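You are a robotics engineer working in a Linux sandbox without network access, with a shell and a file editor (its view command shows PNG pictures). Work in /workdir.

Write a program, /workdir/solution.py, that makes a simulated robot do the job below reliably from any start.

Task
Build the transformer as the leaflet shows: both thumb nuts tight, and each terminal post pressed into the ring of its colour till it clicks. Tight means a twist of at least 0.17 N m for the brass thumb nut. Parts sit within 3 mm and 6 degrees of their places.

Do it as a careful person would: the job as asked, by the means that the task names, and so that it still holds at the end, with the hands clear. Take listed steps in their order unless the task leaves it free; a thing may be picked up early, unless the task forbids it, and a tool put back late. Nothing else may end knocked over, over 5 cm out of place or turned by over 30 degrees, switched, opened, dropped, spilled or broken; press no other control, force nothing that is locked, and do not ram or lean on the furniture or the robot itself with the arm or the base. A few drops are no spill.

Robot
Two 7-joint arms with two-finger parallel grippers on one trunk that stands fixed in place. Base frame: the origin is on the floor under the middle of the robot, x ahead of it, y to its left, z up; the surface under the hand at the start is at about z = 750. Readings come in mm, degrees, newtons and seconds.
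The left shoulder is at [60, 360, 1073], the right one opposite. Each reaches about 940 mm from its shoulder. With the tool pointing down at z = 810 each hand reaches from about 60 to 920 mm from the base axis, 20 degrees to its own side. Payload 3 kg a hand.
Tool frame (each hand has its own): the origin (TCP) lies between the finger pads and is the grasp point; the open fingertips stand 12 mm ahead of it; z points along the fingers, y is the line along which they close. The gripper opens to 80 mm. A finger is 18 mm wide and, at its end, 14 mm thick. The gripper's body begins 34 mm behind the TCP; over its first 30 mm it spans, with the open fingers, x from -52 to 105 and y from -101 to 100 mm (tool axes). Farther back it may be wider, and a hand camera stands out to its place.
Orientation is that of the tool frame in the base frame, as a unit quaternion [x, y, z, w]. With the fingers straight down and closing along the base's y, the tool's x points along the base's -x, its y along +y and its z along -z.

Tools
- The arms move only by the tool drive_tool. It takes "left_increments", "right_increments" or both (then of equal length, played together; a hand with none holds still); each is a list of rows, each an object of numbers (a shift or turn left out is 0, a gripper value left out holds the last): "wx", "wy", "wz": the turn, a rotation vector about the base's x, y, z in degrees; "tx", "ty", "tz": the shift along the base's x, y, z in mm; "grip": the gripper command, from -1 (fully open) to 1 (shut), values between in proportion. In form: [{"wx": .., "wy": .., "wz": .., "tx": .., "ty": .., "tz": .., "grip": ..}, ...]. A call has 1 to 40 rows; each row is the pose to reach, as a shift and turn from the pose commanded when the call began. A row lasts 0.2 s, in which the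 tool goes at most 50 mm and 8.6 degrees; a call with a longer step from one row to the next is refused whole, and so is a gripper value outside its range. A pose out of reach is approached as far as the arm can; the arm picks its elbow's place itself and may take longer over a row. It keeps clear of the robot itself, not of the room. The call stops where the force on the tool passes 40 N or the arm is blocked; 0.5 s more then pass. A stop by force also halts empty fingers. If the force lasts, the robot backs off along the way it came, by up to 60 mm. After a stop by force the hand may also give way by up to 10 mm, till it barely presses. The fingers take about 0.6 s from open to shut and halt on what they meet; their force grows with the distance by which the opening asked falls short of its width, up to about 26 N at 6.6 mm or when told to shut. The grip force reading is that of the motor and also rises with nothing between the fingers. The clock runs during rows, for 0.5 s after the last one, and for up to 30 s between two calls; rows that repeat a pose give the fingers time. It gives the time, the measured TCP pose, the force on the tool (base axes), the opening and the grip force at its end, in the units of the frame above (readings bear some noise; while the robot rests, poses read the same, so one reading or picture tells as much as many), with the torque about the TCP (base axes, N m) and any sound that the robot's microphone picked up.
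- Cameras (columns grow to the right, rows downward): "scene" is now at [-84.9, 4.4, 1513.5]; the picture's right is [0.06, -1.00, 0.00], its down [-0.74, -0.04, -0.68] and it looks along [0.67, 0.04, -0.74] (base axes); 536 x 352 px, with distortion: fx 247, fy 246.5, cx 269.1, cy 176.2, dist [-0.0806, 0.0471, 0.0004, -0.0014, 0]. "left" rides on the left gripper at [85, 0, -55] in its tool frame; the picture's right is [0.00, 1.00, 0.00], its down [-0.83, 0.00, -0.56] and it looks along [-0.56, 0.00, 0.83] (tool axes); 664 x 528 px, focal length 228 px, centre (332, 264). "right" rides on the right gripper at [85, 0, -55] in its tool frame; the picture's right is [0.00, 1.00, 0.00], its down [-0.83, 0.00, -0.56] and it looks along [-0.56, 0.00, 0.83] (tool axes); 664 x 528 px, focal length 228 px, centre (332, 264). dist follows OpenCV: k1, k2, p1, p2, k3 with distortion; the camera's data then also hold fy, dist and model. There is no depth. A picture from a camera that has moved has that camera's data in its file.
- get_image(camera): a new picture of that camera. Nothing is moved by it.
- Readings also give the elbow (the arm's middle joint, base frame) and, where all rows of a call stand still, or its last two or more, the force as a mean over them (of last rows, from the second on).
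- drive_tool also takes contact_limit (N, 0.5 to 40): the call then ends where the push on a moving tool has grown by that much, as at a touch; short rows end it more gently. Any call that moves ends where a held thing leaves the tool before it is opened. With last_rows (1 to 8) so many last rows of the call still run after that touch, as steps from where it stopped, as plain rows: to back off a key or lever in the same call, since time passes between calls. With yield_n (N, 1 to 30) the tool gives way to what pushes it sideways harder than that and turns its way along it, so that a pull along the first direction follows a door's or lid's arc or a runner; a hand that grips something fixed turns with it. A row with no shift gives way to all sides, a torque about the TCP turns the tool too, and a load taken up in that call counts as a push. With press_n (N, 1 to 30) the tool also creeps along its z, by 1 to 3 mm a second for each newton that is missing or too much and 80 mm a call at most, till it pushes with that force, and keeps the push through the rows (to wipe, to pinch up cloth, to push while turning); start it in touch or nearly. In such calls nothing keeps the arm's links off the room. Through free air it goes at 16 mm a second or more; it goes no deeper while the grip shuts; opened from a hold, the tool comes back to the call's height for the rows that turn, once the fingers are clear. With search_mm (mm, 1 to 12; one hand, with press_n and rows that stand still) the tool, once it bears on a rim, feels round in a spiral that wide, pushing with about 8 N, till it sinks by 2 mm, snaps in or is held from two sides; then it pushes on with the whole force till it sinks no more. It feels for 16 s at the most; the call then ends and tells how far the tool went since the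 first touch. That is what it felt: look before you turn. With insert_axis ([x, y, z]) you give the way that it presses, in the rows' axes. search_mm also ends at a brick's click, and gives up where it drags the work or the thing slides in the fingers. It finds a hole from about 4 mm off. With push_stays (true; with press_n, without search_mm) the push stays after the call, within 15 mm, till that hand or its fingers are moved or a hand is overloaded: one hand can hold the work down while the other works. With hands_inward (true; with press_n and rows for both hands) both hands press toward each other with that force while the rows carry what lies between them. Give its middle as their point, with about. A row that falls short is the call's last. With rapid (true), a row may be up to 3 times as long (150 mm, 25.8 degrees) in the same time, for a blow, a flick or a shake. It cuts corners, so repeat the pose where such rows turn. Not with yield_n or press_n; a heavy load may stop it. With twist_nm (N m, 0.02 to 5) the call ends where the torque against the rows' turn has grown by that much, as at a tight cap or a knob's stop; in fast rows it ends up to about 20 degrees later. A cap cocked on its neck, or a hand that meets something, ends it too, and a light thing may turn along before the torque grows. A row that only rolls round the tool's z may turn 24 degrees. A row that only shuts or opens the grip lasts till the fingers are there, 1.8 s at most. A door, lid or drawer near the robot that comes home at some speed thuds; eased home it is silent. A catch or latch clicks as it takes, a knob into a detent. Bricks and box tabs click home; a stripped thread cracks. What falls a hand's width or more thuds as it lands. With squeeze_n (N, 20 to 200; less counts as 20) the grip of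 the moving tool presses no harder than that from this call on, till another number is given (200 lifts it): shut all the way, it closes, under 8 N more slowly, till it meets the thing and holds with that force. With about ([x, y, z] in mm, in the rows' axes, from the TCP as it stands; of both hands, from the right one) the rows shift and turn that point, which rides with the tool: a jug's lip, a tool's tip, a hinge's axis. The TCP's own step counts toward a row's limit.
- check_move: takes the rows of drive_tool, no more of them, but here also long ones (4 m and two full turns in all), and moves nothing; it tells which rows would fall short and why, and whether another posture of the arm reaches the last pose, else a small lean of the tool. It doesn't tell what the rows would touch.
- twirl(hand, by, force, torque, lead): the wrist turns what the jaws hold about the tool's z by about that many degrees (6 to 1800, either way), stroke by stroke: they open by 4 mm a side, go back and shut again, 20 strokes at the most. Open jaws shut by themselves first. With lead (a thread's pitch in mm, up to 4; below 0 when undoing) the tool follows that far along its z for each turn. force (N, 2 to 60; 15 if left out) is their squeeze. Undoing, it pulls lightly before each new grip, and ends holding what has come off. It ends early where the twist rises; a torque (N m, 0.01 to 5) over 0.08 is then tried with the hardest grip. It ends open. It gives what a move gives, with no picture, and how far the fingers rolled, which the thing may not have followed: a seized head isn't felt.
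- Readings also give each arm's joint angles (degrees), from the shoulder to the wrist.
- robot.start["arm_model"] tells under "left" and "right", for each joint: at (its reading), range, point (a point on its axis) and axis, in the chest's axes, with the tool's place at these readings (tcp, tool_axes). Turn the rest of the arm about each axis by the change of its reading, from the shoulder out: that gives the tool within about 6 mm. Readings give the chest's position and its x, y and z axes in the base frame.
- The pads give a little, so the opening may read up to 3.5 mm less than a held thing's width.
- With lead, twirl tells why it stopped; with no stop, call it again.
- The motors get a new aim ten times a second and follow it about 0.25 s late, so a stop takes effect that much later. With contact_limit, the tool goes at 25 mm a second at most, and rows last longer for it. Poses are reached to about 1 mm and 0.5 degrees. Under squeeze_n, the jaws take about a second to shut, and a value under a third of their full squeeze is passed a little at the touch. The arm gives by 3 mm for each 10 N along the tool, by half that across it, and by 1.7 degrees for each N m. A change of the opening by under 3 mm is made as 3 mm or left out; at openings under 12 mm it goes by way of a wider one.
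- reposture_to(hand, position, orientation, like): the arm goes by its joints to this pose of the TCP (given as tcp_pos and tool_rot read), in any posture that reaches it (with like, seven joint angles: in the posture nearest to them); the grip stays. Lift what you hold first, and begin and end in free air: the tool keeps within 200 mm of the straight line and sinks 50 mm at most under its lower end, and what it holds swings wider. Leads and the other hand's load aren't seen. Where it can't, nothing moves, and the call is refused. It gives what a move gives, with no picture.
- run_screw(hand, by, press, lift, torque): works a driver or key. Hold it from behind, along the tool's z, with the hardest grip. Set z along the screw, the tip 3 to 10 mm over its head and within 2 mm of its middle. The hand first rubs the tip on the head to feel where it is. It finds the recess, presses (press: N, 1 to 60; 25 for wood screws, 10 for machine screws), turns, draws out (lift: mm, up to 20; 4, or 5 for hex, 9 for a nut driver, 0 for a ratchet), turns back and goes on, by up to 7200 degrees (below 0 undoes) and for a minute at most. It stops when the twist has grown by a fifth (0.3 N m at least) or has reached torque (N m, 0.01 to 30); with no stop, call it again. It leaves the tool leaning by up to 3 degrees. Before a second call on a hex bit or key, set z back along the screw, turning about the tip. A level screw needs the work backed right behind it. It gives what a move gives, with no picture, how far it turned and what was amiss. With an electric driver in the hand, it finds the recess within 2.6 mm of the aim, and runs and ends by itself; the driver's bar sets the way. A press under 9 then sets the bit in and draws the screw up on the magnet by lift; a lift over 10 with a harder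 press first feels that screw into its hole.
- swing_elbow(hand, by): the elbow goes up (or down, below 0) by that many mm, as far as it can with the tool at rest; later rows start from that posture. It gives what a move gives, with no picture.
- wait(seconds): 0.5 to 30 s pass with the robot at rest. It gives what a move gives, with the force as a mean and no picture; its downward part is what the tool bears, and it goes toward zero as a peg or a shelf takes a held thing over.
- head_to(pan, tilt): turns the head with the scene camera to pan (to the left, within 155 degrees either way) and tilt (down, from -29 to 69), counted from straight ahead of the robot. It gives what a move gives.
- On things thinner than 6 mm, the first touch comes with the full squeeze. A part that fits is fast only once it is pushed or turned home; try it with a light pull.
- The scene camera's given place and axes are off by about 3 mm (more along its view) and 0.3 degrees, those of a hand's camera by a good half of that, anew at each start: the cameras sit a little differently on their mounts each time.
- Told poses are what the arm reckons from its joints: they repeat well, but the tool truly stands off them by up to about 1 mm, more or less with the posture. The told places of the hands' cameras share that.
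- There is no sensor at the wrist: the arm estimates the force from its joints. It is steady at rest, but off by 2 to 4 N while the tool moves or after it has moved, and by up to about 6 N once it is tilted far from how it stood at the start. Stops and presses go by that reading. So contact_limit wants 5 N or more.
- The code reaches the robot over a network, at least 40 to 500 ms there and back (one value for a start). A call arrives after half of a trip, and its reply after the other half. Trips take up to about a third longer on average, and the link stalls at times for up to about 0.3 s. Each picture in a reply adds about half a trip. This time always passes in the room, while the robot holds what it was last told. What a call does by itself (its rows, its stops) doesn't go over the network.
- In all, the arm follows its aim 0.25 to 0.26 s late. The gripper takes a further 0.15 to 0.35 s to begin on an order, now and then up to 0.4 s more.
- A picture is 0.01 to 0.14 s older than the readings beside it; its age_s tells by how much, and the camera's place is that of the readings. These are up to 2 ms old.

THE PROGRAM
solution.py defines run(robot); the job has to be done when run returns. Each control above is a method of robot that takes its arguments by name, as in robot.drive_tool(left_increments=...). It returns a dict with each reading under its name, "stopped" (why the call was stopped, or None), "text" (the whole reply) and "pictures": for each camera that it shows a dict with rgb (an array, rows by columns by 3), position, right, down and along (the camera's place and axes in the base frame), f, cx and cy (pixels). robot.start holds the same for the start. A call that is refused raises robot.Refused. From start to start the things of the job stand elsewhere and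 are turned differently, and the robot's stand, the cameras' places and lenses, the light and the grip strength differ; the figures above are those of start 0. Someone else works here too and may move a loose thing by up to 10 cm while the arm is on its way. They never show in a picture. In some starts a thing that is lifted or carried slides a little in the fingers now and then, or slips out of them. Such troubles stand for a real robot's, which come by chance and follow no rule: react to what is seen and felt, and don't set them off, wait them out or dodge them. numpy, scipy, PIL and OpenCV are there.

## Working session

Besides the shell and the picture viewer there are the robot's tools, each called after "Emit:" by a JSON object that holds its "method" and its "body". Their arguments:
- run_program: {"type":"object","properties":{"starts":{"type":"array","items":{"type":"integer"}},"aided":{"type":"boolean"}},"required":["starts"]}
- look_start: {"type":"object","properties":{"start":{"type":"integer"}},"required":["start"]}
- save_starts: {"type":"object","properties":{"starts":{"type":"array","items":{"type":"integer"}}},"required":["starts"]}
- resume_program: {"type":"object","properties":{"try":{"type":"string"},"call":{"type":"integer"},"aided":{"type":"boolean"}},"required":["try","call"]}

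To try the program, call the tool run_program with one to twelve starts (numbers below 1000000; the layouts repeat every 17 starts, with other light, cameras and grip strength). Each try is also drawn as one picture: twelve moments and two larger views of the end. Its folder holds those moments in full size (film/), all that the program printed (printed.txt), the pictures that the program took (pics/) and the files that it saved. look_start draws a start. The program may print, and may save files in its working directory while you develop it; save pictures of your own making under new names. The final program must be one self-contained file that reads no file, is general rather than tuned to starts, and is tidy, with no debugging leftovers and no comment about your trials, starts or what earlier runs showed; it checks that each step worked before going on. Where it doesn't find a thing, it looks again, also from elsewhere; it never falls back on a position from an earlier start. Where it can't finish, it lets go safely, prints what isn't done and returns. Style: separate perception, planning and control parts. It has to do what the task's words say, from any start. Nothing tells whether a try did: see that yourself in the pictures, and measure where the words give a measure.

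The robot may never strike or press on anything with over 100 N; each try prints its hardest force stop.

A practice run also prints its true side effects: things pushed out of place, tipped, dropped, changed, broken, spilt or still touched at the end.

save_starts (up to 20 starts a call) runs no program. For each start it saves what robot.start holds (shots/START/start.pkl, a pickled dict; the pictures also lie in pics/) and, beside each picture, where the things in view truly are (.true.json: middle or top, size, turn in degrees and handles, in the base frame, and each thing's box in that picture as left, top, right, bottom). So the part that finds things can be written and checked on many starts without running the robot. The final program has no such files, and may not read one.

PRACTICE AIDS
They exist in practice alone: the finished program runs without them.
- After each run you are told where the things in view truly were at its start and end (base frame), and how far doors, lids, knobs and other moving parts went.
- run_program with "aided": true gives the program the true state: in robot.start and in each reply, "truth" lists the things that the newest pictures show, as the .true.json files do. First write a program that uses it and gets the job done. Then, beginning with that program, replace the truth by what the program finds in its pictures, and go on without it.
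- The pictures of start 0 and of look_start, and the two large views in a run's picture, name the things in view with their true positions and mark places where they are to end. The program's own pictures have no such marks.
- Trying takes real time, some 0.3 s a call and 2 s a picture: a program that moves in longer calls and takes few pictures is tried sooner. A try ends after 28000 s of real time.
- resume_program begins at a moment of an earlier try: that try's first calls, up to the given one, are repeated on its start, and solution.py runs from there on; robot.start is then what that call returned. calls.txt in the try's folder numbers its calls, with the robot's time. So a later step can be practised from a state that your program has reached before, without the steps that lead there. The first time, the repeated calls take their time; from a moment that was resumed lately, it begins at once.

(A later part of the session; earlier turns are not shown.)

```bash
cd /workdir && cat src/c_shape.py src/d_kit.py src/e_fit.py src/m_arm.py
```

```text
class Prism:
    """A convex polygon (anticlockwise) drawn out along z."""

    def __init__(self, polygon, bottom, top, rims=("top", "bottom"), sides=True, spacing=1.5):
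        self.polygon, self.bottom, self.top = np.array(polygon, float), bottom, top
        self.sides, self.spacing = sides, spacing
        following = np.roll(self.polygon, -1, axis=0)
        along = (following - self.polygon) / norm(following - self.polygon, axis=1, keepdims=True)
        self.outward = np.c_[along[:, 1], -along[:, 0], 0 * along[:, 0]]
        self.normals = np.vstack([self.outward, (0, 0, 1), (0, 0, -1)])
        self.offsets = np.r_[np.sum(self.outward[:, :2] * self.polygon, axis=1), top, -bottom]
        self.rims = NO_EDGES
        for rim in rims:
            z = top if rim == "top" else bottom
            for a, b in zip(self.polygon, following):
                self.rims += line((*a, z), (*b, z), max(1, round(norm(b - a) / spacing)))

    def edges(self, eye):
        """The rims, and the two sides as they are seen from the eye."""
        edges = self.rims
        if self.sides:
            facing = self.outward @ eye > self.offsets[:-2]
            for corner in self.polygon[facing != np.roll(facing, 1)]:
                edges += line((*corner, self.bottom + 1), (*corner, self.top - 1),
                              max(2, int((self.top - self.bottom) / self.spacing)))
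        return edges

    def hides(self, points, eye, margin=-0.25):
        room = self.offsets + margin - points @ self.normals.T
        rate = (eye - points) @ self.normals.T
        share = room / np.where(abs(rate) < 1e-9, 1e-9, rate)
        enters = np.max(np.where(rate < 0, share, 0), axis=1)
        leaves = np.min(np.where(rate >= 0, share, 1), axis=1)
        return np.maximum(enters, 0) < leaves


def round_section(radius, x=0.0, count=32):
    angle = (np.arange(count) + 0.5) * 2 * np.pi / count
    return np.c_[x + radius * np.cos(angle), radius * np.sin(angle)]


def box_section(half_x, half_y, corner=0.0, x=0.0):
    arc = np.linspace(0, np.pi / 2, 5) if corner else np.zeros(1)
    quarters = [np.c_[x + sx * (half_x - corner) + corner * np.cos(arc + k * np.pi / 2),
                      sy * (half_y - corner) + corner * np.sin(arc + k * np.pi / 2)]
                for k, (sx, sy) in enumerate(((1, 1), (-1, 1), (-1, -1), (1, -1)))]
    return np.vstack(quarters)


class Shape:
    """A thing as prisms, with further edges such as the rims of its holes."""

    def __init__(self, prisms, marks=NO_EDGES):
        self.prisms, self.marks = prisms, marks

    def hides(self, frame, points, eye, margin=-0.25):
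        back = inverse(frame)
        points, eye = apply(back, points), apply(back, eye)
        return np.any([prism.hides(points, eye, margin) for prism in self.prisms], axis=0)

    def visible(self, frame, view, others=()):
        """The edges, in the thing's own axes, that the view shows; others are
        (shape, frame) of things that may stand in the way."""
        eye = apply(inverse(frame), view.eye)
        edges = sum((prism.edges(eye) for prism in self.prisms), self.marks)
        points = apply(frame, edges.points)
        shown = ~self.hides(frame, points, view.eye) & view.shows(view.project(points))
        for shape, where in others:
            shown &= ~shape.hides(where, points, view.eye, 0.3)
        return edges[shown]


# ----------------------------------------------------------------------------
# The kit. A part's origin lies in the middle of the face that it sits on, its
# x runs along its length and its z points up when it is in its place.
# ----------------------------------------------------------------------------

TABLE = 750.0
LIMB_X, LIMB_HALF, LIMB_TOP = 35.0, 10.8, 92.2
ROD_X, ROD_TOP = 76.0, 141.0
BOARD_THICKNESS = 8.0
POST_HEIGHT, PIN_LENGTH, POST_RADIUS = 20.0, 10.0, 7.3
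SOCKET_X = {"black": -44.0, "red": -22.0, "yellow": 0.0, "green": 22.0, "blue": 44.0}


def ring_shape(height):
    return Shape([Prism(box_section(25, 25, 9), 0, height, rims=("top",), spacing=2)],
                 rectangle(11.35, 11.35, height, corner=1))


def holes(xs, heights, radius, count=16):
    return sum((circle(x, 0, z, radius, count) for x in xs for z in heights), NO_EDGES)


CORE = Shape(
    [Prism(box_section(94.4, 44.5, 2), 0, 6.4, rims=("top",), sides=False, spacing=3),
     Prism(box_section(68, 20), 6, 28, rims=(), sides=False)]
    + [Prism(box_section(LIMB_HALF, LIMB_HALF, 0, x), 30, LIMB_TOP, rims=("top",), spacing=2) for x in (-LIMB_X, LIMB_X)]
    + [Prism(round_section(2.8, x, 24), 30, 138, rims=(), spacing=2) for x in (-ROD_X, ROD_X)])
POST = Shape([Prism(round_section(POST_RADIUS, count=24), 0, POST_HEIGHT, spacing=1.2),
              Prism(round_section(2.8, count=12), -PIN_LENGTH, 0, rims=("bottom",), spacing=1.0)])
SHAPES = {
    "core": CORE,
    "spacer": ring_shape(10),
    "copper coil": ring_shape(24),
    "taped coil": ring_shape(20),
    "yoke": Shape([Prism(box_section(86, 11), 0, 16, rims=("top",), spacing=3)], holes((-ROD_X, ROD_X), (16,), 3.3)),
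    "sleeve": Shape([Prism(round_section(10), 0, 14)], circle(0, 0, 13.3, 3.4)),
    "board": Shape([Prism(box_section(89, 24, 4), 0, BOARD_THICKNESS, rims=("top",), sides=False, spacing=3),
                    Prism(box_section(56, 10), -12, 0, rims=(), sides=False)],
                   holes([-ROD_X, ROD_X, *SOCKET_X.values()], (BOARD_THICKNESS,), 3.2)
                   + holes(SOCKET_X.values(), (BOARD_THICKNESS,), 10.4, 24)),
    "nut": Shape([Prism(round_section(12.3), 4, 14, rims=("top",)),
                  Prism(round_section(8.5), 0, 4, rims=(), sides=False)], circle(0, 0, 13.6, 3.0)),
    "rack": Shape([Prism(box_section(98, 18), 0, 14, rims=("top",), sides=False, spacing=3)],
                  holes((-80, -40, 0, 40, 80), (14,), 3.2)),
    **{colour + " post": POST for colour in SOCKET_X},
}


def pad_edges(opening):
    """The outline of both dark finger pads, in tool axes."""
    edges = NO_EDGES
    for side in (-1, 1):
        def at(x, depth, z):
            return x, side * (opening / 2 + depth), z
        edges += (line(at(8.6, 9.29, -4.5), at(8.6, 9.29, 8.5), 14) + line(at(7, 7.92, -5.3), at(-7, 7.92, -5.3), 10)
                  + line(at(-8.75, 2.5, -4.99), at(-8.75, 7, -4.99), 6) + line(at(8.6, 2.5, 10.06), at(8.6, 8, 10.06), 6))
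    return edges


def calibrate_camera(view):
    """Where the camera truly sits on the hand, from where it sees the finger pads."""
    pads = pad_edges(view.opening).moved(view.tool)
    brightness = np.log(view.smooth.mean(axis=2) + 8)
    pixels, normals = image_normals(view, pads)
    shifts = np.array(list(itertools.product(np.arange(-25.0, 26.0), repeat=2)))[:, None]
    seen = []
    for outline, across in zip(np.split(pixels, 2), np.split(normals, 2)):
        outward = 1.5 * across * np.sign(np.sum((outline - outline.mean(0)) * across, axis=1))[:, None]
        contrast = (view.sample(outline + shifts + outward, brightness)
                    - view.sample(outline + shifts - outward, brightness))
        seen.append(outline + shifts[np.clip(contrast, -0.5, 0.5).mean(axis=1).argmax()])

    def remounted(error):
        other = copy.copy(view)
        other.camera = view.tool @ nudged(CAMERA_MOUNT, error)
        return other

    rough = least_squares(lambda shift: (remounted(np.r_[shift, 0, 0, 0]).project(pads.points) - np.vstack(seen)).ravel(),
                          np.zeros(3)).x
    rough = np.r_[rough, 0, 0, 0]
    fine, support = fit_edges(lambda error: [(remounted(rough + error), pads)], 6, (10, 10, 10, 0.02, 0.02, 0.3))
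    return nudged(CAMERA_MOUNT, rough + fine), support


def refine(shape, frame, views, prior, others=(), pivot=None, reaches=(3, 2, 1.5)):
    """The pose near `frame` at which the shape fits the views best, and how well (0 to 1).
    prior: the expected errors along and about the axes of `pivot` (else of the frame)."""
    support = 0.0
    for stage in (reaches, reaches[-1:] * 2):
        seen = [(view, shape.visible(frame, view, others)) for view in views]
        seen = [(view, edges) for view, edges in seen if len(edges) >= 8]
        if not seen:
            return frame, 0.0
        about = frame if pivot is None else pivot
        rest = inverse(about) @ frame
        step, support = fit_edges(
            lambda step: [(view, edges.moved(nudged(about, step) @ rest)) for view, edges in seen], 6, prior, stage)
        frame = nudged(about, step) @ rest
    return frame, support


# ----------------------------------------------------------------------------
# Control: one arm
# ----------------------------------------------------------------------------

ROW_KEYS = ("tx", "ty", "tz", "wx", "wy", "wz")
FULL_OPENING = 80.0


class Trouble(Exception):
    """A step did not work; the message says what was seen or felt."""


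def between(start, end, share):
    swing = to_rotvec(end[:3, :3] @ start[:3, :3].T)
    return pose(start[:3, 3] + share * (end[:3, 3] - start[:3, 3]), from_rotvec(share * swing) @ start[:3, :3])


def distance(a, b):
    """How far apart two poses are, in mm and in degrees."""
    return norm(a[:3, 3] - b[:3, 3]), norm(to_rotvec(a[:3, :3] @ b[:3, :3].T))


def subdivide(start, waypoints, step, swing):
    poses = []
    for end in waypoints:
        length, angle = distance(start, end)
        count = max(1, int(np.ceil(max(length / step, angle / swing) - 1e-6)))
        poses += [between(start, end, (k + 1) / count) for k in range(count)]
        start = end
    return poses


class Arm:
    """Moves one arm to poses of the base frame and keeps its newest readings."""

    def __init__(self, robot, name):
        self.robot, self.name = robot, name
        self.side = 1 if name == "left" else -1
        self.mount = CAMERA_MOUNT
        self._read(robot.start)
        self.aim = self.tool

    def _read(self, reply):
        def reading(key):
            return reply[f"{self.name}_{key}"]
        self.reply = reply
        self.tool = pose(reading("tcp_pos"), Rotation.from_quat(reading("tool_rot")).as_matrix())
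        self.force = np.array(reply.get(f"{self.name}_mean force", reading("contact_force")), float)
        self.opening = float(reading("opening"))
        self.joints = np.array(reading("joint angles"), float)

    def _rows(self, poses, opening=None):
        rows = []
        for target in poses:
            change = np.r_[target[:3, 3] - self.aim[:3, 3], to_rotvec(target[:3, :3] @ self.aim[:3, :3].T)]
            rows.append(dict(zip(ROW_KEYS, map(float, change))))
            if opening is not None:
                rows[-1]["grip"] = float(np.clip(1 - 2 * opening / FULL_OPENING, -1, 1))
        return {f"{self.name}_increments": rows}

    def drive(self, poses, opening=None, **options):
        """One call with these poses as its rows. Returns why it was stopped, or None."""
        self._read(self.robot.drive_tool(**self._rows(poses, opening), **options))
        stopped = self.reply["stopped"]
        if stopped and "row's line" in stopped:
            self.aim = min(subdivide(self.aim, poses, 0.1, 0.5), key=lambda p: sum(distance(p, self.tool)))
        else:
            self.aim = self.tool if stopped or "press_n" in options else poses[-1]
        return stopped

    def move(self, *waypoints, opening=None, step=40.0, swing=8.0, **options):
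        """Go through the waypoints in straight lines. Returns why it was stopped, or None."""
        poses = subdivide(self.aim, waypoints, step, swing)
        while poses:
            count = sum(1 for _ in itertools.takewhile(lambda p: distance(p, self.aim)[1] < 170, poses[:40]))
            stopped = self.drive(poses[:count], opening, **options)
            if stopped:
                return stopped
            poses = poses[count:]
        return None

    def settle(self, target, tolerance=0.35):
        """Come down on a pose and make up for what the sticking joints leave undone.
        Returns the sideways offset of the aim that holds the tool there."""
        offset = np.zeros(3)
        self.move(raised(target, 8), step=25)
        self.move(target, step=4)
        for _ in range(4):
            error = (self.tool[:3, 3] - target[:3, 3]) * (1, 1, 0)
            if norm(error) < tolerance:
                break
            offset -= 0.6 * error
            self.move(shifted(raised(target, 4), offset), shifted(target, offset), step=2)
        return offset

    def set_opening(self, opening, **options):
        self.drive([self.aim], opening, **options)

    def rest(self, seconds=0.5):
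        self._read(self.robot.wait(seconds=seconds))

    def look(self):
        picture = self.robot.get_image(camera=self.name)["pictures"][self.name]
        return View(picture, self.opening, self.mount)
```

```bash
cd /workdir && cat xcommon.py x3.py t6.py tab.py; ls runs/010*; ls runs/010*/film
```

```text
np.set_printoptions(precision=2,suppress=True,linewidth=170)
def st(a,tag='',ref=None):
    p=a.tool[:3,3]-(0 if ref is None else ref[:3,3])
    extra=[l[:90] for l in a.reply['text'].split('\n') if not re.match(r'(left|right|chest|head|time|stopped)',l)]
    print(tag,'t',a.reply['time'],p,'F',a.force,'M',a.reply[a.name+'_moment'],'op',a.opening,(a.reply['stopped'] or '')[15:75],*extra)
def setup(robot):
    A={n:Arm(robot,n) for n in('left','right')}
    for a in A.values():
        a.move(pose((450,a.side*400,1050),hand_down(180)))
        a.mount,s=calibrate_camera(a.look())
    return A
def pick(a,kind,x,y,yaw,hy,z,op,zb=750,off=0):
    T=flat(x,y,zb,yaw); R=hand_down(hy)
    a.move(pose((*a.aim[:2,3],940),a.aim[:3,:3]),pose((x,y,940),R),pose((x,y,820),R),opening=op)
    T,s=refine(SHAPES[kind],T,[a.look()],(2,2,.7,.01,.01,2))
    G=pose((*T[:2,3],z),hand_down(hy+wrap(heading(T[:,0])-yaw)*(kind not in('nut','sleeve'))))
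    a.move(G,step=20); a.set_opening(0); H=inverse(a.tool)@T; H[1,3]=0
    a.move(raised(G,60),step=20)
    v=a.look(); T2,s2=refine(SHAPES[kind],v.tool@H,[v],(2,.3,1,.3,1,.5),pivot=v.tool)
    H2=inverse(v.tool)@T2
    print(kind,round(s,2),round(s2,2),'H',H[:3,3],H2[:3,3],to_rotvec(H2[:3,:3]@H[:3,:3].T),a.opening)
    H[:3,3]=H2[:3,3]
    a.move(raised(G,940-z))
    return H
def put(a,kind,H,C,x,ztop,zend,hy,op,sym=90,bulk=()):
    goal=lambda z:min((C@flat(x,0,z,k*sym)@inverse(H) for k in range(360//sym)),key=lambda g:abs(wrap(heading(g[:,0])-hy)))
    a.move(pose((*goal(0)[:2,3],940),hand_down(hy)))
    C,s=refine(CORE,C,[a.look()],(2,2,1,.1,.1,1),others=[(SHAPES[kind],a.tool@H)]+[(SHAPES[k],C@f) for k,f in bulk])
    off=a.settle(goal(ztop+2.5)); st(a,f'{kind} core {s:.2f} {C[:3,3]} {heading(C[:,0]):.2f} hover',goal(ztop))
    if a.move(shifted(goal(ztop-7),off),step=1.5,contact_limit=8):
        st(a,'   blocked',goal(ztop))
        if kind=='nut': return C
        a.drive([a.aim]*2,press_n=8,search_mm=2); st(a,'search',goal(ztop))
    if kind=='nut': st(a,'   free',goal(ztop)); return C
    g=goal(zend); g[2,3]=max(g[2,3],C[2,3]+92.2-34+3)
    a.move(g,step=3,contact_limit=10); st(a,'   down',goal(zend))
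    a.set_opening(op); a.move(pose((*a.aim[:2,3],940),a.aim[:3,:3]),step=20)
    return C
def run(robot):
    A=setup(robot); a=A['left']; C=flat(648,70,750,-90); bulk=[]
    for kind,x,y,yaw,z,sx,zend in(('spacer',519,54,163,764,-1,28),('spacer',552,155,72,764,1,28),('copper coil',440,293,-12,774,-1,38),('copper coil',561,286,-32,774,1,38),
         ('spacer',604,451,80,764,-1,62),('spacer',703,446,32,764,1,62),('taped coil',468,374,-138,770,-1,72),('taped coil',465,172,-140,770,1,72)):
        hy=-sx*90; hp=hy+wrap(yaw-hy,90)
        if sx>0: hp=wrap(yaw-225,90)+225
        else: hp=wrap(yaw-135,90)+135
        a.move(pose(a.aim[:3,3],hand_down(180)))
        H=pick(a,kind,x,y,yaw,hp,z,64)
        a.move(pose(a.aim[:3,3],hand_down(180)))
        C=put(a,kind,H,C,sx*35,92.2,zend,hy,60,bulk=bulk); bulk.append((kind,flat(sx*35,0,zend,0)))
    a.move(pose(a.aim[:3,3],hand_down(180)))
    H=pick(a,'yoke',765,194,93,93,766,40)
    C=put(a,'yoke',H,C,0,141,92.2,90,36,180,bulk); bulk.append(('yoke',flat(0,0,92.2,0)))
    a.move(pose((450,400,1050),hand_down(180)))
    a=A['right']
    for x,y,sx in((585,-148,-1),(531,-223,1)):
        H=pick(a,'sleeve',x,y,0,180,765,36)
        C=put(a,'sleeve',H,C,sx*76,141,108.2,180,30,bulk=bulk); bulk.append(('sleeve',flat(sx*76,0,108.2,0)))
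    H=pick(a,'board',708,-162,-91,-91,772,60,zb=762)
    C=put(a,'board',H,C,0,141,122.2,-90,60,180,bulk); bulk.append(('board',flat(0,0,122.2,0)))
    a.move(pose(a.aim[:3,3],hand_down(180)))
    H=pick(a,'nut',425,-211,0,180,765,40)
    C=put(a,'nut',H,C,76,141,130.2,180,30,bulk=bulk); a.look()
    for k in range(2):
        a._read(robot.twirl(hand='right',by=720,force=15,torque=0.2,lead=1)); st(a,'twirl',C); print(a.reply['stopped']); a.look()
from t2 import *
PD0=np.array([8.6,9.29,7.92,-5.3,-4.99,10.06])
def views(s,tags):
    S=shots(f'005_start{s}'); out=[]
    for h in('left','right'):
        x,_=cal([View(p,op) for c,tag,p,op,o in S if c==h and tag=='fing'],PD0)
        out+=[View(p,op,mount_of(x)) for c,tag,p,op,o in S if c==h and tag in tags]
    return out
if __name__=='__main__':
  V=views(0,['leaflet'])[0]
  # corners read off the enlarged picture
  c=np.array([[135,293],[537,298],[166,31],[508,31]])/1.5+[60,150]; px=np.array([663,527])-c
  f=V.on_level(px[:2],752); print('foot',f)
  w=norm(f[0]-f[1])
  for z in range(950,1040,10):
    t=V.on_level(px[2:],z) ; 
  rays=[np.r_[(p-V.centre)/V.focal,1]@V.camera[:3,:3].T for p in px[2:]]
  k=w/norm(rays[0]/rays[0][0]-rays[1]/rays[1][0]); print('top',[V.eye+k*r/r[0] for r in rays])
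  ims=[]
  for s in(0,2,5,9,10,11):
    Vs=views(s,['survey']); X,Y=np.meshgrid(np.arange(1100,340,-2.),np.arange(560,-700,-2.),indexing='ij')
    P=np.stack([X,Y,0*X+750],-1); best=np.full(X.shape,-1e9); im=np.zeros(X.shape+(3,))
    for v in Vs:
        px=v.project(P); sc=np.where(v.shows(px),-norm(P-v.eye,axis=-1),-1e9); m=sc>best; im[m]=v.sample(px,v.rgb)[m]; best=np.maximum(best,sc)
    im=gam(im[...,::-1]).copy()
    for x in range(400,1100,100):
        for y in range(-600,600,100): cv2.circle(im,((560-y)//2,(1100-x)//2),1,(0,0,255) if y and x!=800 else (255,255,0),-1)
    ims.append(im)
  tile(ims,3)
import json,pickle
for s in range(17):
    T={}
    for c in ['scene','left','right']:
        for t in json.load(open(f'shots/{s}/pics/000_{c}.true.json'))['things']:
            T[(t['name'],tuple(t['centre']))]=t
    st=pickle.load(open(f'shots/{s}/start.pkl','rb'))
    print('---',s,st['left_tcp_pos'],st['right_tcp_pos'],st['chest position'])
    print('; '.join(f"{k[0].split()[0][:4]}{k[0].split()[-1][:4]} {int(k[1][0])},{int(k[1][1])},{int(k[1][2])} {int(t['yaw'])}"+(f" t{t['tilt']}" if t['tilt'] else '') for k,t in sorted(T.items())))
calls.txt
film
film.png
pics
printed.txt
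solution.py
00_0s.png
01_23s.png
02_47s.png
03_71s.png
04_98s.png
05_128s.png
06_165s.png
07_206s.png
08_263s.png
09_327s.png
10_407s.png
11_536s.png
```

```bash
cd /workdir && python3 tab.py; cat runs/010_start0/printed.txt | cut -c1-220; cat t2.py
```

```text
--- 0 [465.0, 223.0, 1090.1] [664.2, -162.4, 1088.8] [-0.0, 0.2, 1073.0]
barecoil 440,293,762 -12; barecoil 561,286,762 -32; brasnut 425,-211,757 -24; brasnut 782,-71,757 -67; coreyoke 765,194,758 93; greespac 519,54,755 163; greespac 552,155,755 72; greespac 604,451,755 80; greespac 703,446,755 32; greepost 737,36,757 -92 t90; porcslee 531,-223,757 -112; porcslee 585,-148,757 4; tapecoil 465,172,760 -140; tapecoil 468,374,760 -138; termboar 708,-162,766 -91; trancore 648,70,820 -90
--- 1 [569.5, 309.2, 1113.4] [642.2, -140.4, 1058.4] [0.1, -0.2, 1073.1]
barecoil 586,259,762 -7; barecoil 818,443,762 -159; brasnut 651,-234,757 -20; brasnut 687,-94,757 -38; coreyoke 851,122,758 107; greespac 549,48,755 120; greespac 673,417,755 -36; greespac 734,286,755 -163; greespac 839,304,755 -150; greepost 922,-173,757 -91 t90; porcslee 631,-143,757 164; porcslee 851,-38,757 -67; tapecoil 625,140,760 7; tapecoil 648,333,760 174; termboar 814,-189,766 -88; trancore 748,70,820 -90
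--- 2 [617.8, 318.9, 1005.9] [585.7, -253.6, 1060.3] [-0.1, 0.1, 1072.9]
barecoil 640,342,762 124; barecoil 882,284,762 31; brasnut 484,-237,757 -104; brasnut 794,-350,757 99; coreyoke 752,31,758 -89; greespac 464,261,755 -53; greespac 523,65,755 -45; greespac 671,426,755 68; greespac 704,191,755 -73; greepost 743,-94,757 -170 t90; porcslee 465,-43,757 -96; porcslee 604,179,757 94; tapecoil 529,161,760 56; tapecoil 532,367,760 128; termboar 728,-230,766 -90; trancore 645,17,820 -97
--- 3 [658.2, 174.5, 1050.6] [600.4, -307.3, 1078.1] [-0.1, -0.0, 1072.9]
barecoil 742,84,762 -135; barecoil 818,317,762 106; brasnut 665,-424,757 36; brasnut 864,-198,757 24; coreyoke 867,-68,758 -107; greespac 492,68,755 -173; greespac 574,54,755 -169; greespac 678,274,755 94; greespac 882,111,755 -177; greepost 541,-149,757 168 t90; porcslee 628,-69,757 0; porcslee 658,-325,757 94; tapecoil 726,180,760 138; tapecoil 890,202,760 -67; termboar 864,-338,766 -87; trancore 744,-94,820 -88
--- 4 [608.7, 228.2, 1102.7] [597.8, -216.1, 1066.4] [0.2, -0.1, 1072.8]
barecoil 708,255,762 1; barecoil 720,420,762 -165; brasnut 655,-41,757 92; brasnut 773,-386,757 -136; coreyoke 873,45,758 -74; greespac 526,217,755 58; greespac 648,333,755 -24; greespac 708,179,755 31; greespac 767,341,755 71; greepost 634,89,757 48 t90; porcslee 522,68,757 53; porcslee 941,-348,757 164; tapecoil 555,335,760 -91; tapecoil 872,251,760 145; termboar 828,-183,766 -94; trancore 748,20,820 -90
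--- 5 [590.2, 203.6, 1011.3] [597.0, -249.4, 1018.3] [-0.0, -0.1, 1073.1]
barecoil 684,282,762 -92; barecoil 716,115,762 -95; brasnut 544,-295,757 -115; brasnut 753,-430,757 -77; coreyoke 485,-16,758 90; greespac 569,68,755 23; greespac 606,299,755 -148; greespac 639,202,755 39; greespac 780,250,755 50; greepost 607,-359,757 82 t90; porcslee 630,-271,757 133; porcslee 806,-137,757 -60; tapecoil 793,-3,760 91; tapecoil 800,353,760 -51; termboar 789,-261,766 -93; trancore 693,-35,820 95
--- 6 [479.0, 76.6, 1022.9] [572.4, -324.5, 1083.5] [0.1, -0.2, 1072.9]
barecoil 474,252,762 156; barecoil 682,22,762 -94; brasnut 429,-212,757 -115; brasnut 713,-552,757 -132; coreyoke 767,-81,758 -78; greespac 432,-55,755 -94; greespac 437,70,755 139; greespac 593,126,755 -38; greespac 685,99,755 57; greepost 656,-533,757 95 t90; porcslee 484,-132,757 139; porcslee 911,-364,757 -83; tapecoil 555,-62,760 -81; tapecoil 806,170,760 138; termboar 737,-351,766 -79; trancore 656,-142,820 -90
--- 7 [514.8, 184.6, 1062.5] [563.0, -195.9, 1008.3] [0.2, 0.2, 1073.0]
barecoil 442,188,762 -15; barecoil 669,287,762 -167; brasnut 595,-266,757 48; brasnut 803,-345,757 -37; coreyoke 762,-64,758 -90; greespac 485,90,755 -67; greespac 504,-135,755 174; greespac 539,204,755 -65; greespac 550,-43,755 -117; greepost 754,-446,757 -166 t90; porcslee 415,-330,757 3; porcslee 434,-376,757 129; tapecoil 700,116,760 -167; tapecoil 748,273,760 26; termboar 728,-330,766 -90; trancore 666,-68,820 -101
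--- 8 [542.7, 235.0, 1068.9] [578.9, -166.2, 1111.2] [0.0, -0.0, 1073.0]
barecoil 679,402,762 127; barecoil 768,264,762 138; brasnut 604,-375,757 -92; brasnut 709,-100,757 159; coreyoke 741,110,758 -89; greespac 464,350,755 102; greespac 522,13,755 95; greespac 532,177,755 -109; greespac 645,278,755 -121; greepost 451,17,757 36 t90; porcslee 590,-206,757 -5; porcslee 604,-119,757 -172; tapecoil 406,188,760 -6; tapecoil 587,436,760 98; termboar 712,-235,766 -88; trancore 648,47,820 -91
--- 9 [589.1, 276.9, 1053.6] [569.3, -177.8, 1075.0] [-0.1, -0.0, 1073.0]
barecoil 626,319,762 63; barecoil 645,175,762 80; brasnut 797,-206,757 44; brasnut 845,-279,757 -19; coreyoke 784,-29,758 -89; greespac 451,-42,755 37; greespac 460,145,755 104; greespac 548,-25,755 179; greespac 710,275,755 -1; greepost 550,-299,757 142 t90; porcslee 459,-304,757 174; porcslee 575,-185,757 59; tapecoil 745,114,760 169; tapecoil 793,278,760 -179; termboar 721,-286,766 -90; trancore 646,-30,820 -89
--- 10 [503.6, 265.5, 1038.2] [517.5, -178.2, 1067.2] [0.0, 0.1, 1073.2]
barecoil 684,360,762 -129; barecoil 894,278,762 27; brasnut 549,-54,757 -168; brasnut 777,-451,757 28; coreyoke 828,4,758 -99; greespac 436,198,755 155; greespac 503,73,755 56; greespac 559,191,755 107; greespac 665,146,755 -180; greepost 502,-11,757 -19 t90; porcslee 571,-133,757 61; porcslee 586,5,757 -91; tapecoil 647,238,760 -141; tapecoil 786,182,760 -144; termboar 806,-281,766 -98; trancore 703,6,820 -86
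--- 11 [650.2, 163.0, 1095.4] [538.7, -332.8, 1062.7] [0.2, -0.1, 1073.1]
barecoil 524,58,762 27; barecoil 568,-167,762 -177; brasnut 559,-498,757 -67; brasnut 797,-289,757 27; coreyoke 494,-38,758 15; greespac 533,179,755 54; greespac 615,199,755 102; greespac 634,105,755 -140; greespac 653,287,755 -136; greepost 680,-365,757 85 t90; porcslee 588,-347,757 -31; porcslee 759,-570,757 173; tapecoil 752,191,760 -170; tapecoil 770,62,760 133; termboar 728,-380,766 -90; trancore 704,-123,820 -102
--- 12 [602.9, 221.4, 1050.1] [571.6, -369.9, 1109.1] [-0.0, 0.1, 1072.9]
barecoil 532,42,762 -122; barecoil 673,271,762 -169; brasnut 532,-408,757 -66; brasnut 797,-290,757 -57; coreyoke 750,-132,758 -97; greespac 446,77,755 -76; greespac 464,214,755 60; greespac 679,6,755 82; greespac 791,198,755 67; greepost 799,-399,757 -160 t90; porcslee 504,-94,757 27; porcslee 516,-258,757 175; tapecoil 582,261,760 -78; tapecoil 624,146,760 -40; termboar 725,-378,766 -87; trancore 652,-147,820 -82
--- 13 [543.8, 229.6, 1047.6] [628.5, -228.3, 1036.9] [0.0, -0.0, 1073.0]
barecoil 626,222,762 -97; barecoil 811,425,762 164; brasnut 482,-82,757 93; brasnut 548,-128,757 165; coreyoke 789,9,758 -87; greespac 534,13,755 -176; greespac 590,109,755 -14; greespac 793,189,755 90; greespac 812,288,755 -111; greepost 647,155,757 169 t90; porcslee 606,-17,757 -177; porcslee 837,-194,757 -72; tapecoil 510,189,760 84; tapecoil 660,394,760 85; termboar 760,-206,766 -89; trancore 689,19,820 -93
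--- 14 [507.4, 316.9, 1051.7] [552.2, -176.5, 1027.8] [0.0, 0.1, 1073.1]
barecoil 460,274,762 33; barecoil 688,96,762 46; brasnut 419,-315,757 57; brasnut 746,-382,757 10; coreyoke 809,41,758 -94; greespac 569,423,755 39; greespac 716,175,755 84; greespac 727,-27,755 136; greespac 826,216,755 25; greepost 560,-147,757 3 t90; porcslee 606,-358,757 110; porcslee 687,-95,757 72; tapecoil 618,253,760 70; tapecoil 783,315,760 -99; termboar 814,-245,766 -89; trancore 533,55,820 -138
--- 15 [595.1, 170.3, 1039.4] [619.7, -319.0, 1094.6] [0.1, -0.0, 1073.0]
barecoil 561,20,762 -104; barecoil 680,261,762 60; brasnut 543,-550,757 102; brasnut 771,-252,757 81; coreyoke 763,-122,758 -93; greespac 479,95,755 39; greespac 483,-268,755 73; greespac 767,55,755 81; greespac 786,140,755 153; greepost 530,-113,757 -159 t90; porcslee 519,-355,757 -140; porcslee 586,-535,757 74; tapecoil 686,109,760 176; tapecoil 694,25,760 -1; termboar 734,-380,766 -101; trancore 648,-130,820 -90
--- 16 [586.6, 197.4, 1040.9] [597.7, -343.2, 1106.9] [-0.1, -0.1, 1073.1]
barecoil 650,377,762 67; barecoil 811,313,762 107; brasnut 621,-253,757 135; brasnut 636,-188,757 155; coreyoke 537,16,758 153; greespac 487,345,755 -17; greespac 546,-155,755 61; greespac 744,232,755 -39; greespac 784,115,755 -36; greepost 597,-73,757 -102 t90; porcslee 542,-446,757 2; porcslee 638,-319,757 78; tapecoil 505,157,760 -65; tapecoil 628,177,760 148; termboar 768,-277,766 -88; trancore 698,-30,820 -90
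spacer 0.98 0.88 H [ 0.19  0.   14.67] [ 0.66  0.08 13.97] [ 0.09 -0.11  0.22] 49.1
spacer core 0.89 [647.45  70.45 749.43] -89.95 hover t 30.0 [ 0.43 -0.12  5.91] F [-0.6  4.2  3.2] M [0.2, -0.27, -0.08] op 49.0 
   down t 35.4 [-0.14  0.29 19.51] F [0.4 2.7 0.5] M [0.03, -0.05, -0.05] op 49.0 
spacer 0.99 0.2 H [-0.35  0.   58.16] [-1.62  0.08 58.66] [-0.04  0.34  0.02] 0.0
spacer core 0.86 [648.08  70.85 749.78] -90.23 hover t 63.2 [0.01 0.23 6.57] F [-1.5  0.9 -0.9] M [-0.08, -0.17, -0.04] op 0.0  stops so far: 1, the hardest at 40 N
   down t 69.4 [ 0.73 -0.67 20.27] F [0.4 0.3 2.7] M [-0.01, -0.04, -0.09] op 0.0 17 (left hand): the force on the tool changed by as much as  stops so far: 1, the hardest at 40 N
copper coil 0.9 0.84 H [ 0.88  0.   24.8 ] [ 1.05 -0.33 24.39] [0.15 0.27 0.07] 49.8
copper coil core 0.82 [647.49  70.18 748.8 ] -89.97 hover t 97.7 [ 0.26 -0.08  2.24] F [-2.  -0.2 -3.5] M [0.0, -0.24, -0.11] op 49.8  stops so far: 1, the hardest at 40 N
   down t 103.7 [0.63 0.57 1.14] F [-1.5  5.4  1.2] M [-0.11, -0.15, -0.01] op 49.8  stops so far: 1, the hardest at 40 N
copper coil 0.92 0.85 H [-0.3  0.  25. ] [-0.6  -0.36 24.3 ] [ 0.13 -0.16 -0.01] 50.0
copper coil core 0.78 [648.32  70.52 749.01] -90.39 hover t 137.7 [ 0.35 -0.04  4.17] F [ 3.4  0.  -0.5] M [0.01, -0.38, -0.02] op 49.6  stops so far: 1, the hardest at 40 N
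   down t 143.7 [ 0.55 -0.01  0.07] F [-0.4  0.3 -1.1] M [0.01, -0.25, -0.04] op 49.6  stops so far: 1, the hardest at 40 N
spacer 0.99 0.95 H [ 1.39  0.   15.13] [ 1.24 -0.04 14.6 ] [ 0.05  0.21 -0.15] 49.3
spacer core 0.85 [647.45  70.7  749.03] -90.04 hover t 174.3 [-0.13  0.38  2.39] F [0.5 0.4 0.5] M [-0.11, -0.05, -0.23] op 49.3  stops so far: 1, the hardest at 40 N
   down t 178.7 [ 0.85 -0.1   0.89] F [-0.8  1.8  2.1] M [0.06, 0.0, -0.15] op 49.3  stops so far: 1, the hardest at 40 N
spacer 0.99 0.87 H [ 0.42  0.   15.46] [ 0.25 -0.15 14.97] [ 0.12  0.09 -0.11] 49.3
spacer core 0.84 [648.25  70.97 749.1 ] -90.10 hover t 208.9 [-0.12 -0.62  2.64] F [-1.5  0.6 -1.3] M [-0.09, -0.22, -0.07] op 49.3  stops so far: 1, the hardest at 40 N
   down t 213.3 [ 0.76 -0.83  0.04] F [-0.8 -1.5  0.3] M [0.1, -0.18, -0.06] op 49.3  stops so far: 1, the hardest at 40 N
taped coil 0.93 0.87 H [ 1.27  0.   20.99] [ 1.27 -0.19 20.61] [0.11 0.15 0.15] 49.8
taped coil core 0.76 [647.56  70.68 749.75] -89.87 hover t 242.6 [0.28 0.08 4.22] F [-0.3  2.5  2.5] M [0.09, -0.06, -0.23] op 49.6  stops so far: 1, the hardest at 40 N
   blocked t 244.2 [0.28 0.08 2.92] F [-0.1  1.  -1.9] M [0.03, 0.03, -0.21] op 49.6 4 (left hand): the force on the tool changed by as much as w stops so far: 1, the hardest at 40 N
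search t 263.1 [  0.28   1.48 -15.28] F [-0.47 -0.58  5.38] M [0.13, -0.01, -0.07] op 49.6  the left tool went since the first touch: [-0.1, 1.2, -0.4] stops so far: 1, the hardest at 40 N
   down t 264.2 [0.7  1.67 4.52] F [-0.5 -1.6 13.4] M [0.11, 0.15, -0.17] op 49.6  stops so far: 1, the hardest at 40 N
taped coil 0.91 0.79 H [ 1.41  0.   16.65] [ 1.56  0.09 16.06] [ 0.12 -0.   -0.42] 49.8
taped coil core 0.82 [648.02  71.14 748.83] -90.08 hover t 295.7 [-0.06  0.29 -0.53] F [-0.9 -2.   0.4] M [-0.08, -0.22, -0.13] op 49.8  stops so far: 1, the hardest at 40 N
   down t 299.5 [-0.47 -0.14 -2.33] F [-0.4 -5.9  1.8] M [-0.06, -0.23, -0.14] op 49.8  stops so far: 1, the hardest at 40 N
yoke 0.88 0.66 H [-2.69  0.   14.33] [-2.8   0.19 13.59] [ 0.01 -0.2  -0.46] 21.9
yoke core 0.85 [647.65  70.14 748.62] -89.97 hover t 328.9 [ 0.38  0.24 -0.22] F [-2.1 -1.1 -2.8] M [0.17, -0.3, -0.14] op 21.9  stops so far: 1, the hardest at 40 N
   blocked t 330.4 [ 0.28  0.24 -0.22] F [-1.3 -1.  -4.2] M [-0.05, -0.29, -0.09] op 21.9 4 (left hand): the force on the tool changed by as much as w stops so far: 1, the hardest at 40 N
search t 334.3 [-0.62 -0.06 -8.22] F [-2.31 -0.69  1.17] M [0.08, -0.17, -0.23] op 21.9 2 (left hand): it sank and bears again, or is held from two  the left tool went since the first touch: [-1.0, -0.3, -8.1] stops so f
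   down t 335.7 [-0.62 -0.13 40.48] F [-1.5 -1.1 -3. ] M [-0.06, -0.17, -0.18] op 21.9 3 (left hand): the force on the tool changed by as much as w stops so far: 1, the hardest at 40 N
sleeve 0.93 0.65 H [-0.28  0.   15.89] [-0.77  0.02 15.54] [-0.    0.91 -0.  ] 19.2
sleeve core 0.66 [648.26  70.39 750.73] -90.03 hover t 355.6 [ 0.21 -0.04 14.52] F [-1.6 -2.6 18. ] M [0.05, 0.12, -0.09] op 19.2  stops so far: 1, the hardest at 40 N
   down t 360.2 [ 0.1  -0.19  0.52] F [1.3 0.7 1.1] M [-0.15, 0.08, -0.03] op 19.2  stops so far: 1, the hardest at 40 N
sleeve 0.87 0.71 H [ 0.38  0.   16.11] [-0.37  0.01 15.94] [-0.    0.82  0.  ] 18.0
sleeve core 0.69 [648.5   70.14 750.7 ] -90.04 hover t 380.3 [ 0.09 -0.3   3.12] F [1.7 0.8 0.9] M [-0.1, 0.23, -0.17] op 18.0  stops so far: 1, the hardest at 40 N
   down t 384.9 [-0.13 -0.13  1.62] F [1.2 0.8 2.3] M [-0.11, 0.17, -0.03] op 18.0  stops so far: 1, the hardest at 40 N
board 0.82 0.81 H [ 0.29  0.   16.28] [-0.13  0.07 15.85] [-0.01  0.11  0.1 ] 47.3
board core 0.00 [648.5   70.14 750.7 ] -90.04 hover t 402.5 [0.17 0.05 3.55] F [0.5 1.3 0.3] M [-0.3, 0.02, 0.0] op 47.3  stops so far: 1, the hardest at 40 N
   down t 406.1 [0.07 0.13 1.55] F [0.3 0.6 1.3] M [-0.26, 0.06, -0.04] op 47.3  stops so far: 1, the hardest at 40 N
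nut 0.92 0.54 H [-0.11  0.   15.16] [ 0.61 -0.02 15.4 ] [ 0.01 -0.23 -0.  ] 24.1
nut core 0.79 [648.31  70.39 750.34] -90.11 hover t 430.8 [-0.03 -0.27  2.76] F [2.2 0.2 0.4] M [-0.05, 0.06, -0.05] op 24.1  stops so far: 1, the hardest at 40 N
   blocked t 433.2 [ 0.37 -0.17 -2.34] F [2.1 0.7 0.9] M [-0.18, 0.03, 0.01] op 23.6 7 (right hand): the force on the tool changed by as much as  stops so far: 1, the hardest at 40 N
twirl t 484.2 [  0.09 -75.79 152.66] F [0.24 1.07 0.87] M [-0.13, -0.03, -0.13] op 37.7  stops so far: 1, the hardest at 40 N fingers rolled: 720.0 strokes: 6
None
twirl t 535.7 [ -0.81 -76.09 150.86] F [0.37 1.04 0.02] M [-0.13, -0.1, -0.19] op 37.7  stops so far: 1, the hardest at 40 N fingers rolled: 720.0 strokes: 6
None
from load import *
PD=np.array([8.75,9.3,8.6,-5.9,-5.7,10.5])
def pad_edges(op,d=PD):
    X,D1,D2,Z0,Z3,Z4=d; e=NO_EDGES
    for s in(-1,1):
        y=s*op/2
        e=e+line((X,y+s*D1,-4.5),(X,y+s*D1,8.5),14)+line((7,y+s*D2,Z0),(-7,y+s*D2,Z0),10)+line((-8.75,y+s*2.5,Z3),(-8.75,y+s*7,Z3),6)+line((X,y+s*2.5,Z4),(X,y+s*8,Z4),6)
    return e
def coarse(v):
    e=pad_edges(v.opening).moved(v.tool); g=np.log(v.smooth.mean(2)+8)
    best=[]
    px,n=image_normals(v,e)
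    for half in(slice(0,36),slice(36,72)):
        p=px[half]; nn=n[half]; nn=nn*np.sign(np.sum((p-p.mean(0))*nn,1))[:,None]
        sh=np.array(list(itertools.product(np.arange(-22,22.1,1),repeat=2)))
        sc=np.clip(v.sample(p+sh[:,None]+1.5*nn,g)-v.sample(p+sh[:,None]-1.5*nn,g),-.5,.5).mean(1)
        best.append(p+sh[sc.argmax()])
    return e,np.vstack(best)
def mount_of(x): return nudged(CAMERA_MOUNT,x)
def setm(v,x): v.camera=v.tool@mount_of(x); return v
class Cam:  # light view with a different mount
    def __init__(s,v,x): s.__dict__.update(v.__dict__); s.camera=v.tool@mount_of(x)
for k in('project','sample','shows','eye'): setattr(Cam,k,getattr(View,k))
from scipy.optimize import least_squares
def cal(views,d=PD):
    cs=[coarse(v) for v in views]
    x0=least_squares(lambda x:np.concatenate([(Cam(v,np.r_[x,0,0,0]).project(e.points)-t).ravel() for v,(e,t) in zip(views,cs)]),np.zeros(3),loss='soft_l1').x
    x0=np.r_[x0,0,0,0]
    x,sup=fit_edges(lambda x:[(Cam(v,x0+x),pad_edges(v.opening,d).moved(v.tool)) for v in views],6,[10,10,10,.05,.05,.3])
    return x0+x,sup
def core_shape(d):
    bz,lx,lh,lz,rx,rr,bx,by=d
    return Shape([Prism(box_section(bx,by,2),0,bz,rims=('top',),sides=False,spacing=3)]+[Prism(box_section(lh,lh,0,s*lx),30,lz,rims=('top',),spacing=2) for s in(-1,1)]+[Prism(round_section(rr,s*rx),30,120,rims=(),spacing=3) for s in(-1,1)]+[Prism(box_section(68,20),6,27,rims=(),sides=False)])
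CD=np.array([6,36,10.5,93,76,2.6,95,45.])
if __name__=='__main__':
  ims=[]
  for s in(0,2,5,9,10,11):
    S=shots(f'005_start{s}')
    core=[t for t in S[0][4]['truth']+json.load(open(f'shots/{s}/pics/000_scene.true.json'))['things'] if 'transformer' in t['name']][0]
    for h in('left','right'):
        F=[View(p,op) for c,tag,p,op,o in S if c==h and tag=='fing']
        x,sup=cal(F); print(s,h,x,round(sup,2),cal(F[:1])[0],cal(F[2:])[0])
        if s in(0,10) and h=='right':
            for c,tag,p,op,o in S:
                if c==h and tag=='core':
                    v=View(p,op,mount_of(x)); T=flat(*core['centre'][:2],750,core['yaw'])
                    ims.append(draw(v,[core_shape(CD).visible(T,v).moved(T)],size=500))
  tile(ims,4)
```

View /workdir/runs/010_start0/film.png

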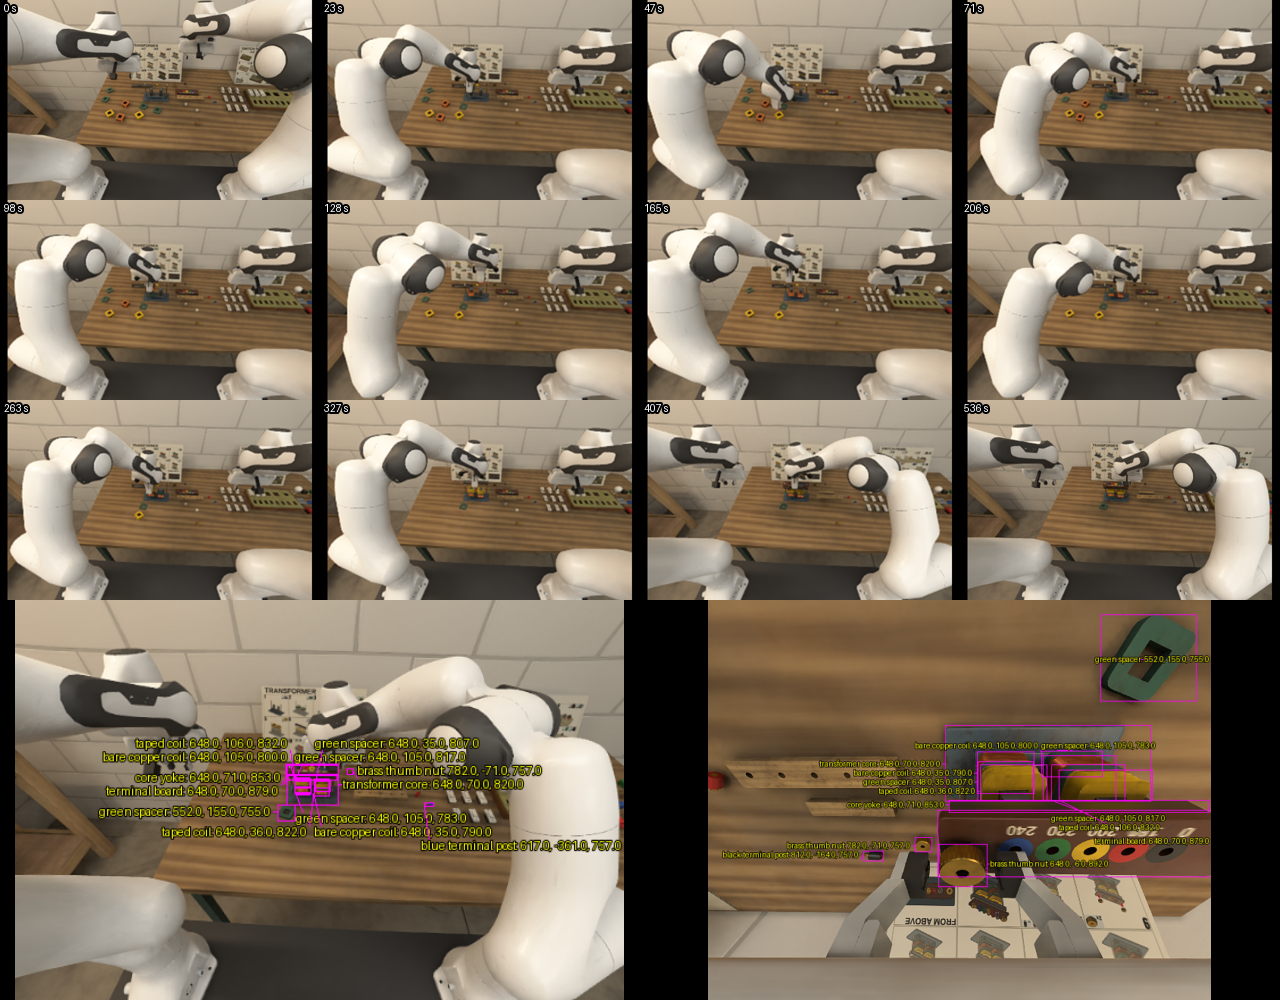

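```bash
cd /workdir && python3 t6.py && python3 -c "
import pickle
st=pickle.load(open('shots/0/start.pkl','rb'))
print(st.keys())
for h in('left','right'):
    m=st['arm_model'][h]; print(h,m)
import json
print(json.load(open('shots/0/pics/000_right.true.json'))['things'][:3])
"
```

```text
foot [[ 843.78  298.23  752.  ]
 [ 840.32 -127.2   752.  ]]
top [array([1009.92,  311.24, 1014.07]), array([1009.92, -114.2 , 1015.35])]
dict_keys(['stopped', 'text', 'time', 'left_tcp_pos', 'left_tool_rot', 'left_contact_force', 'left_moment', 'left_opening', 'left_finger_force', 'left_joint angles', 'left_elbow', 'right_tcp_pos', 'right_tool_rot', 'right_contact_force', 'right_moment', 'right_opening', 'right_finger_force', 'right_joint angles', 'right_elbow', 'chest position', 'chest axes', 'head pan, tilt', 'pictures', 'arm_model'])
left {'at': [9.05, -21.95, 8.9, 138.49, 3.75, 63.34, 15.69], 'range': [[-164.0, 164.0], [-99.0, 99.0], [-164.0, 164.0], [6.0, 174.0], [-164.0, 164.0], [-33.0, 179.0], [-209.0, 119.0]], 'point': [[60.0, 360.0, 0.0], [60.0, 360.0, 0.0], [-56.6, 378.6, 293.1], [16.0, 354.1, 323.6], [380.5, 246.4, 224.4], [380.5, 246.4, 224.4], [465.1, 222.7, 117.2]], 'axis': [[0.0, 0.0, -1.0], [0.1573, 0.9875, 0.0], [0.3691, -0.0588, -0.9275], [0.2972, 0.9531, 0.0578], [-0.86, 0.2409, 0.4498], [0.2694, 0.963, -0.0006], [0.0014, 0.0003, 1.0]], 'slides': [False, False, False, False, False, False, False], 'tcp': [464.9, 222.7, 17.2], 'tool_axes': [[-1.0, -0.001, 0.0014], [-0.001, 1.0, -0.0003], [-0.0014, -0.0003, -1.0]]}
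right {'at': [14.4, 14.67, 4.11, 96.59, -1.08, 68.78, 18.75], 'range': [[-164.0, 164.0], [-99.0, 99.0], [-164.0, 164.0], [6.0, 174.0], [-164.0, 164.0], [-33.0, 179.0], [-209.0, 119.0]], 'point': [[60.0, -360.0, 0.0], [60.0, -360.0, 0.0], [137.5, -340.1, 305.7], [213.1, -314.6, 284.9], [580.8, -191.2, 222.8], [580.8, -191.2, 222.8], [664.1, -162.8, 115.8]], 'axis': [[0.0, 0.0, 1.0], [-0.2487, 0.9686, 0.0], [0.2452, 0.063, 0.9674], [-0.3152, 0.9488, 0.0181], [0.8826, 0.3002, -0.3618], [-0.3218, 0.9468, 0.0005], [0.0, 0.0006, -1.0]], 'slides': [False, False, False, False, False, False, False], 'tcp': [664.1, -162.8, 15.8], 'tool_axes': [[-1.0, -0.0004, 0.0], [-0.0004, 1.0, 0.0006], [0.0, 0.0006, -1.0]]}
[{'name': 'transformer core', 'centre': [648.0, 70.0, 820.0], 'size': [190.0, 90.0, 141.0], 'yaw': -90.0, 'tilt': 0, 'foot_top_z': [750.0, 891.0], 'box': [416, 127, 626, 190]}, {'name': 'green spacer', 'centre': [519.0, 54.0, 755.0], 'size': [50.0, 50.0, 10.0], 'yaw': 163.0, 'tilt': 0, 'foot_top_z': [750.0, 760.0], 'box': [479, 14, 540, 79]}, {'name': 'green spacer', 'centre': [604.0, 451.0, 755.0], 'size': [50.0, 50.0, 10.0], 'yaw': 80.0, 'tilt': 0, 'foot_top_z': [750.0, 760.0]}]
```

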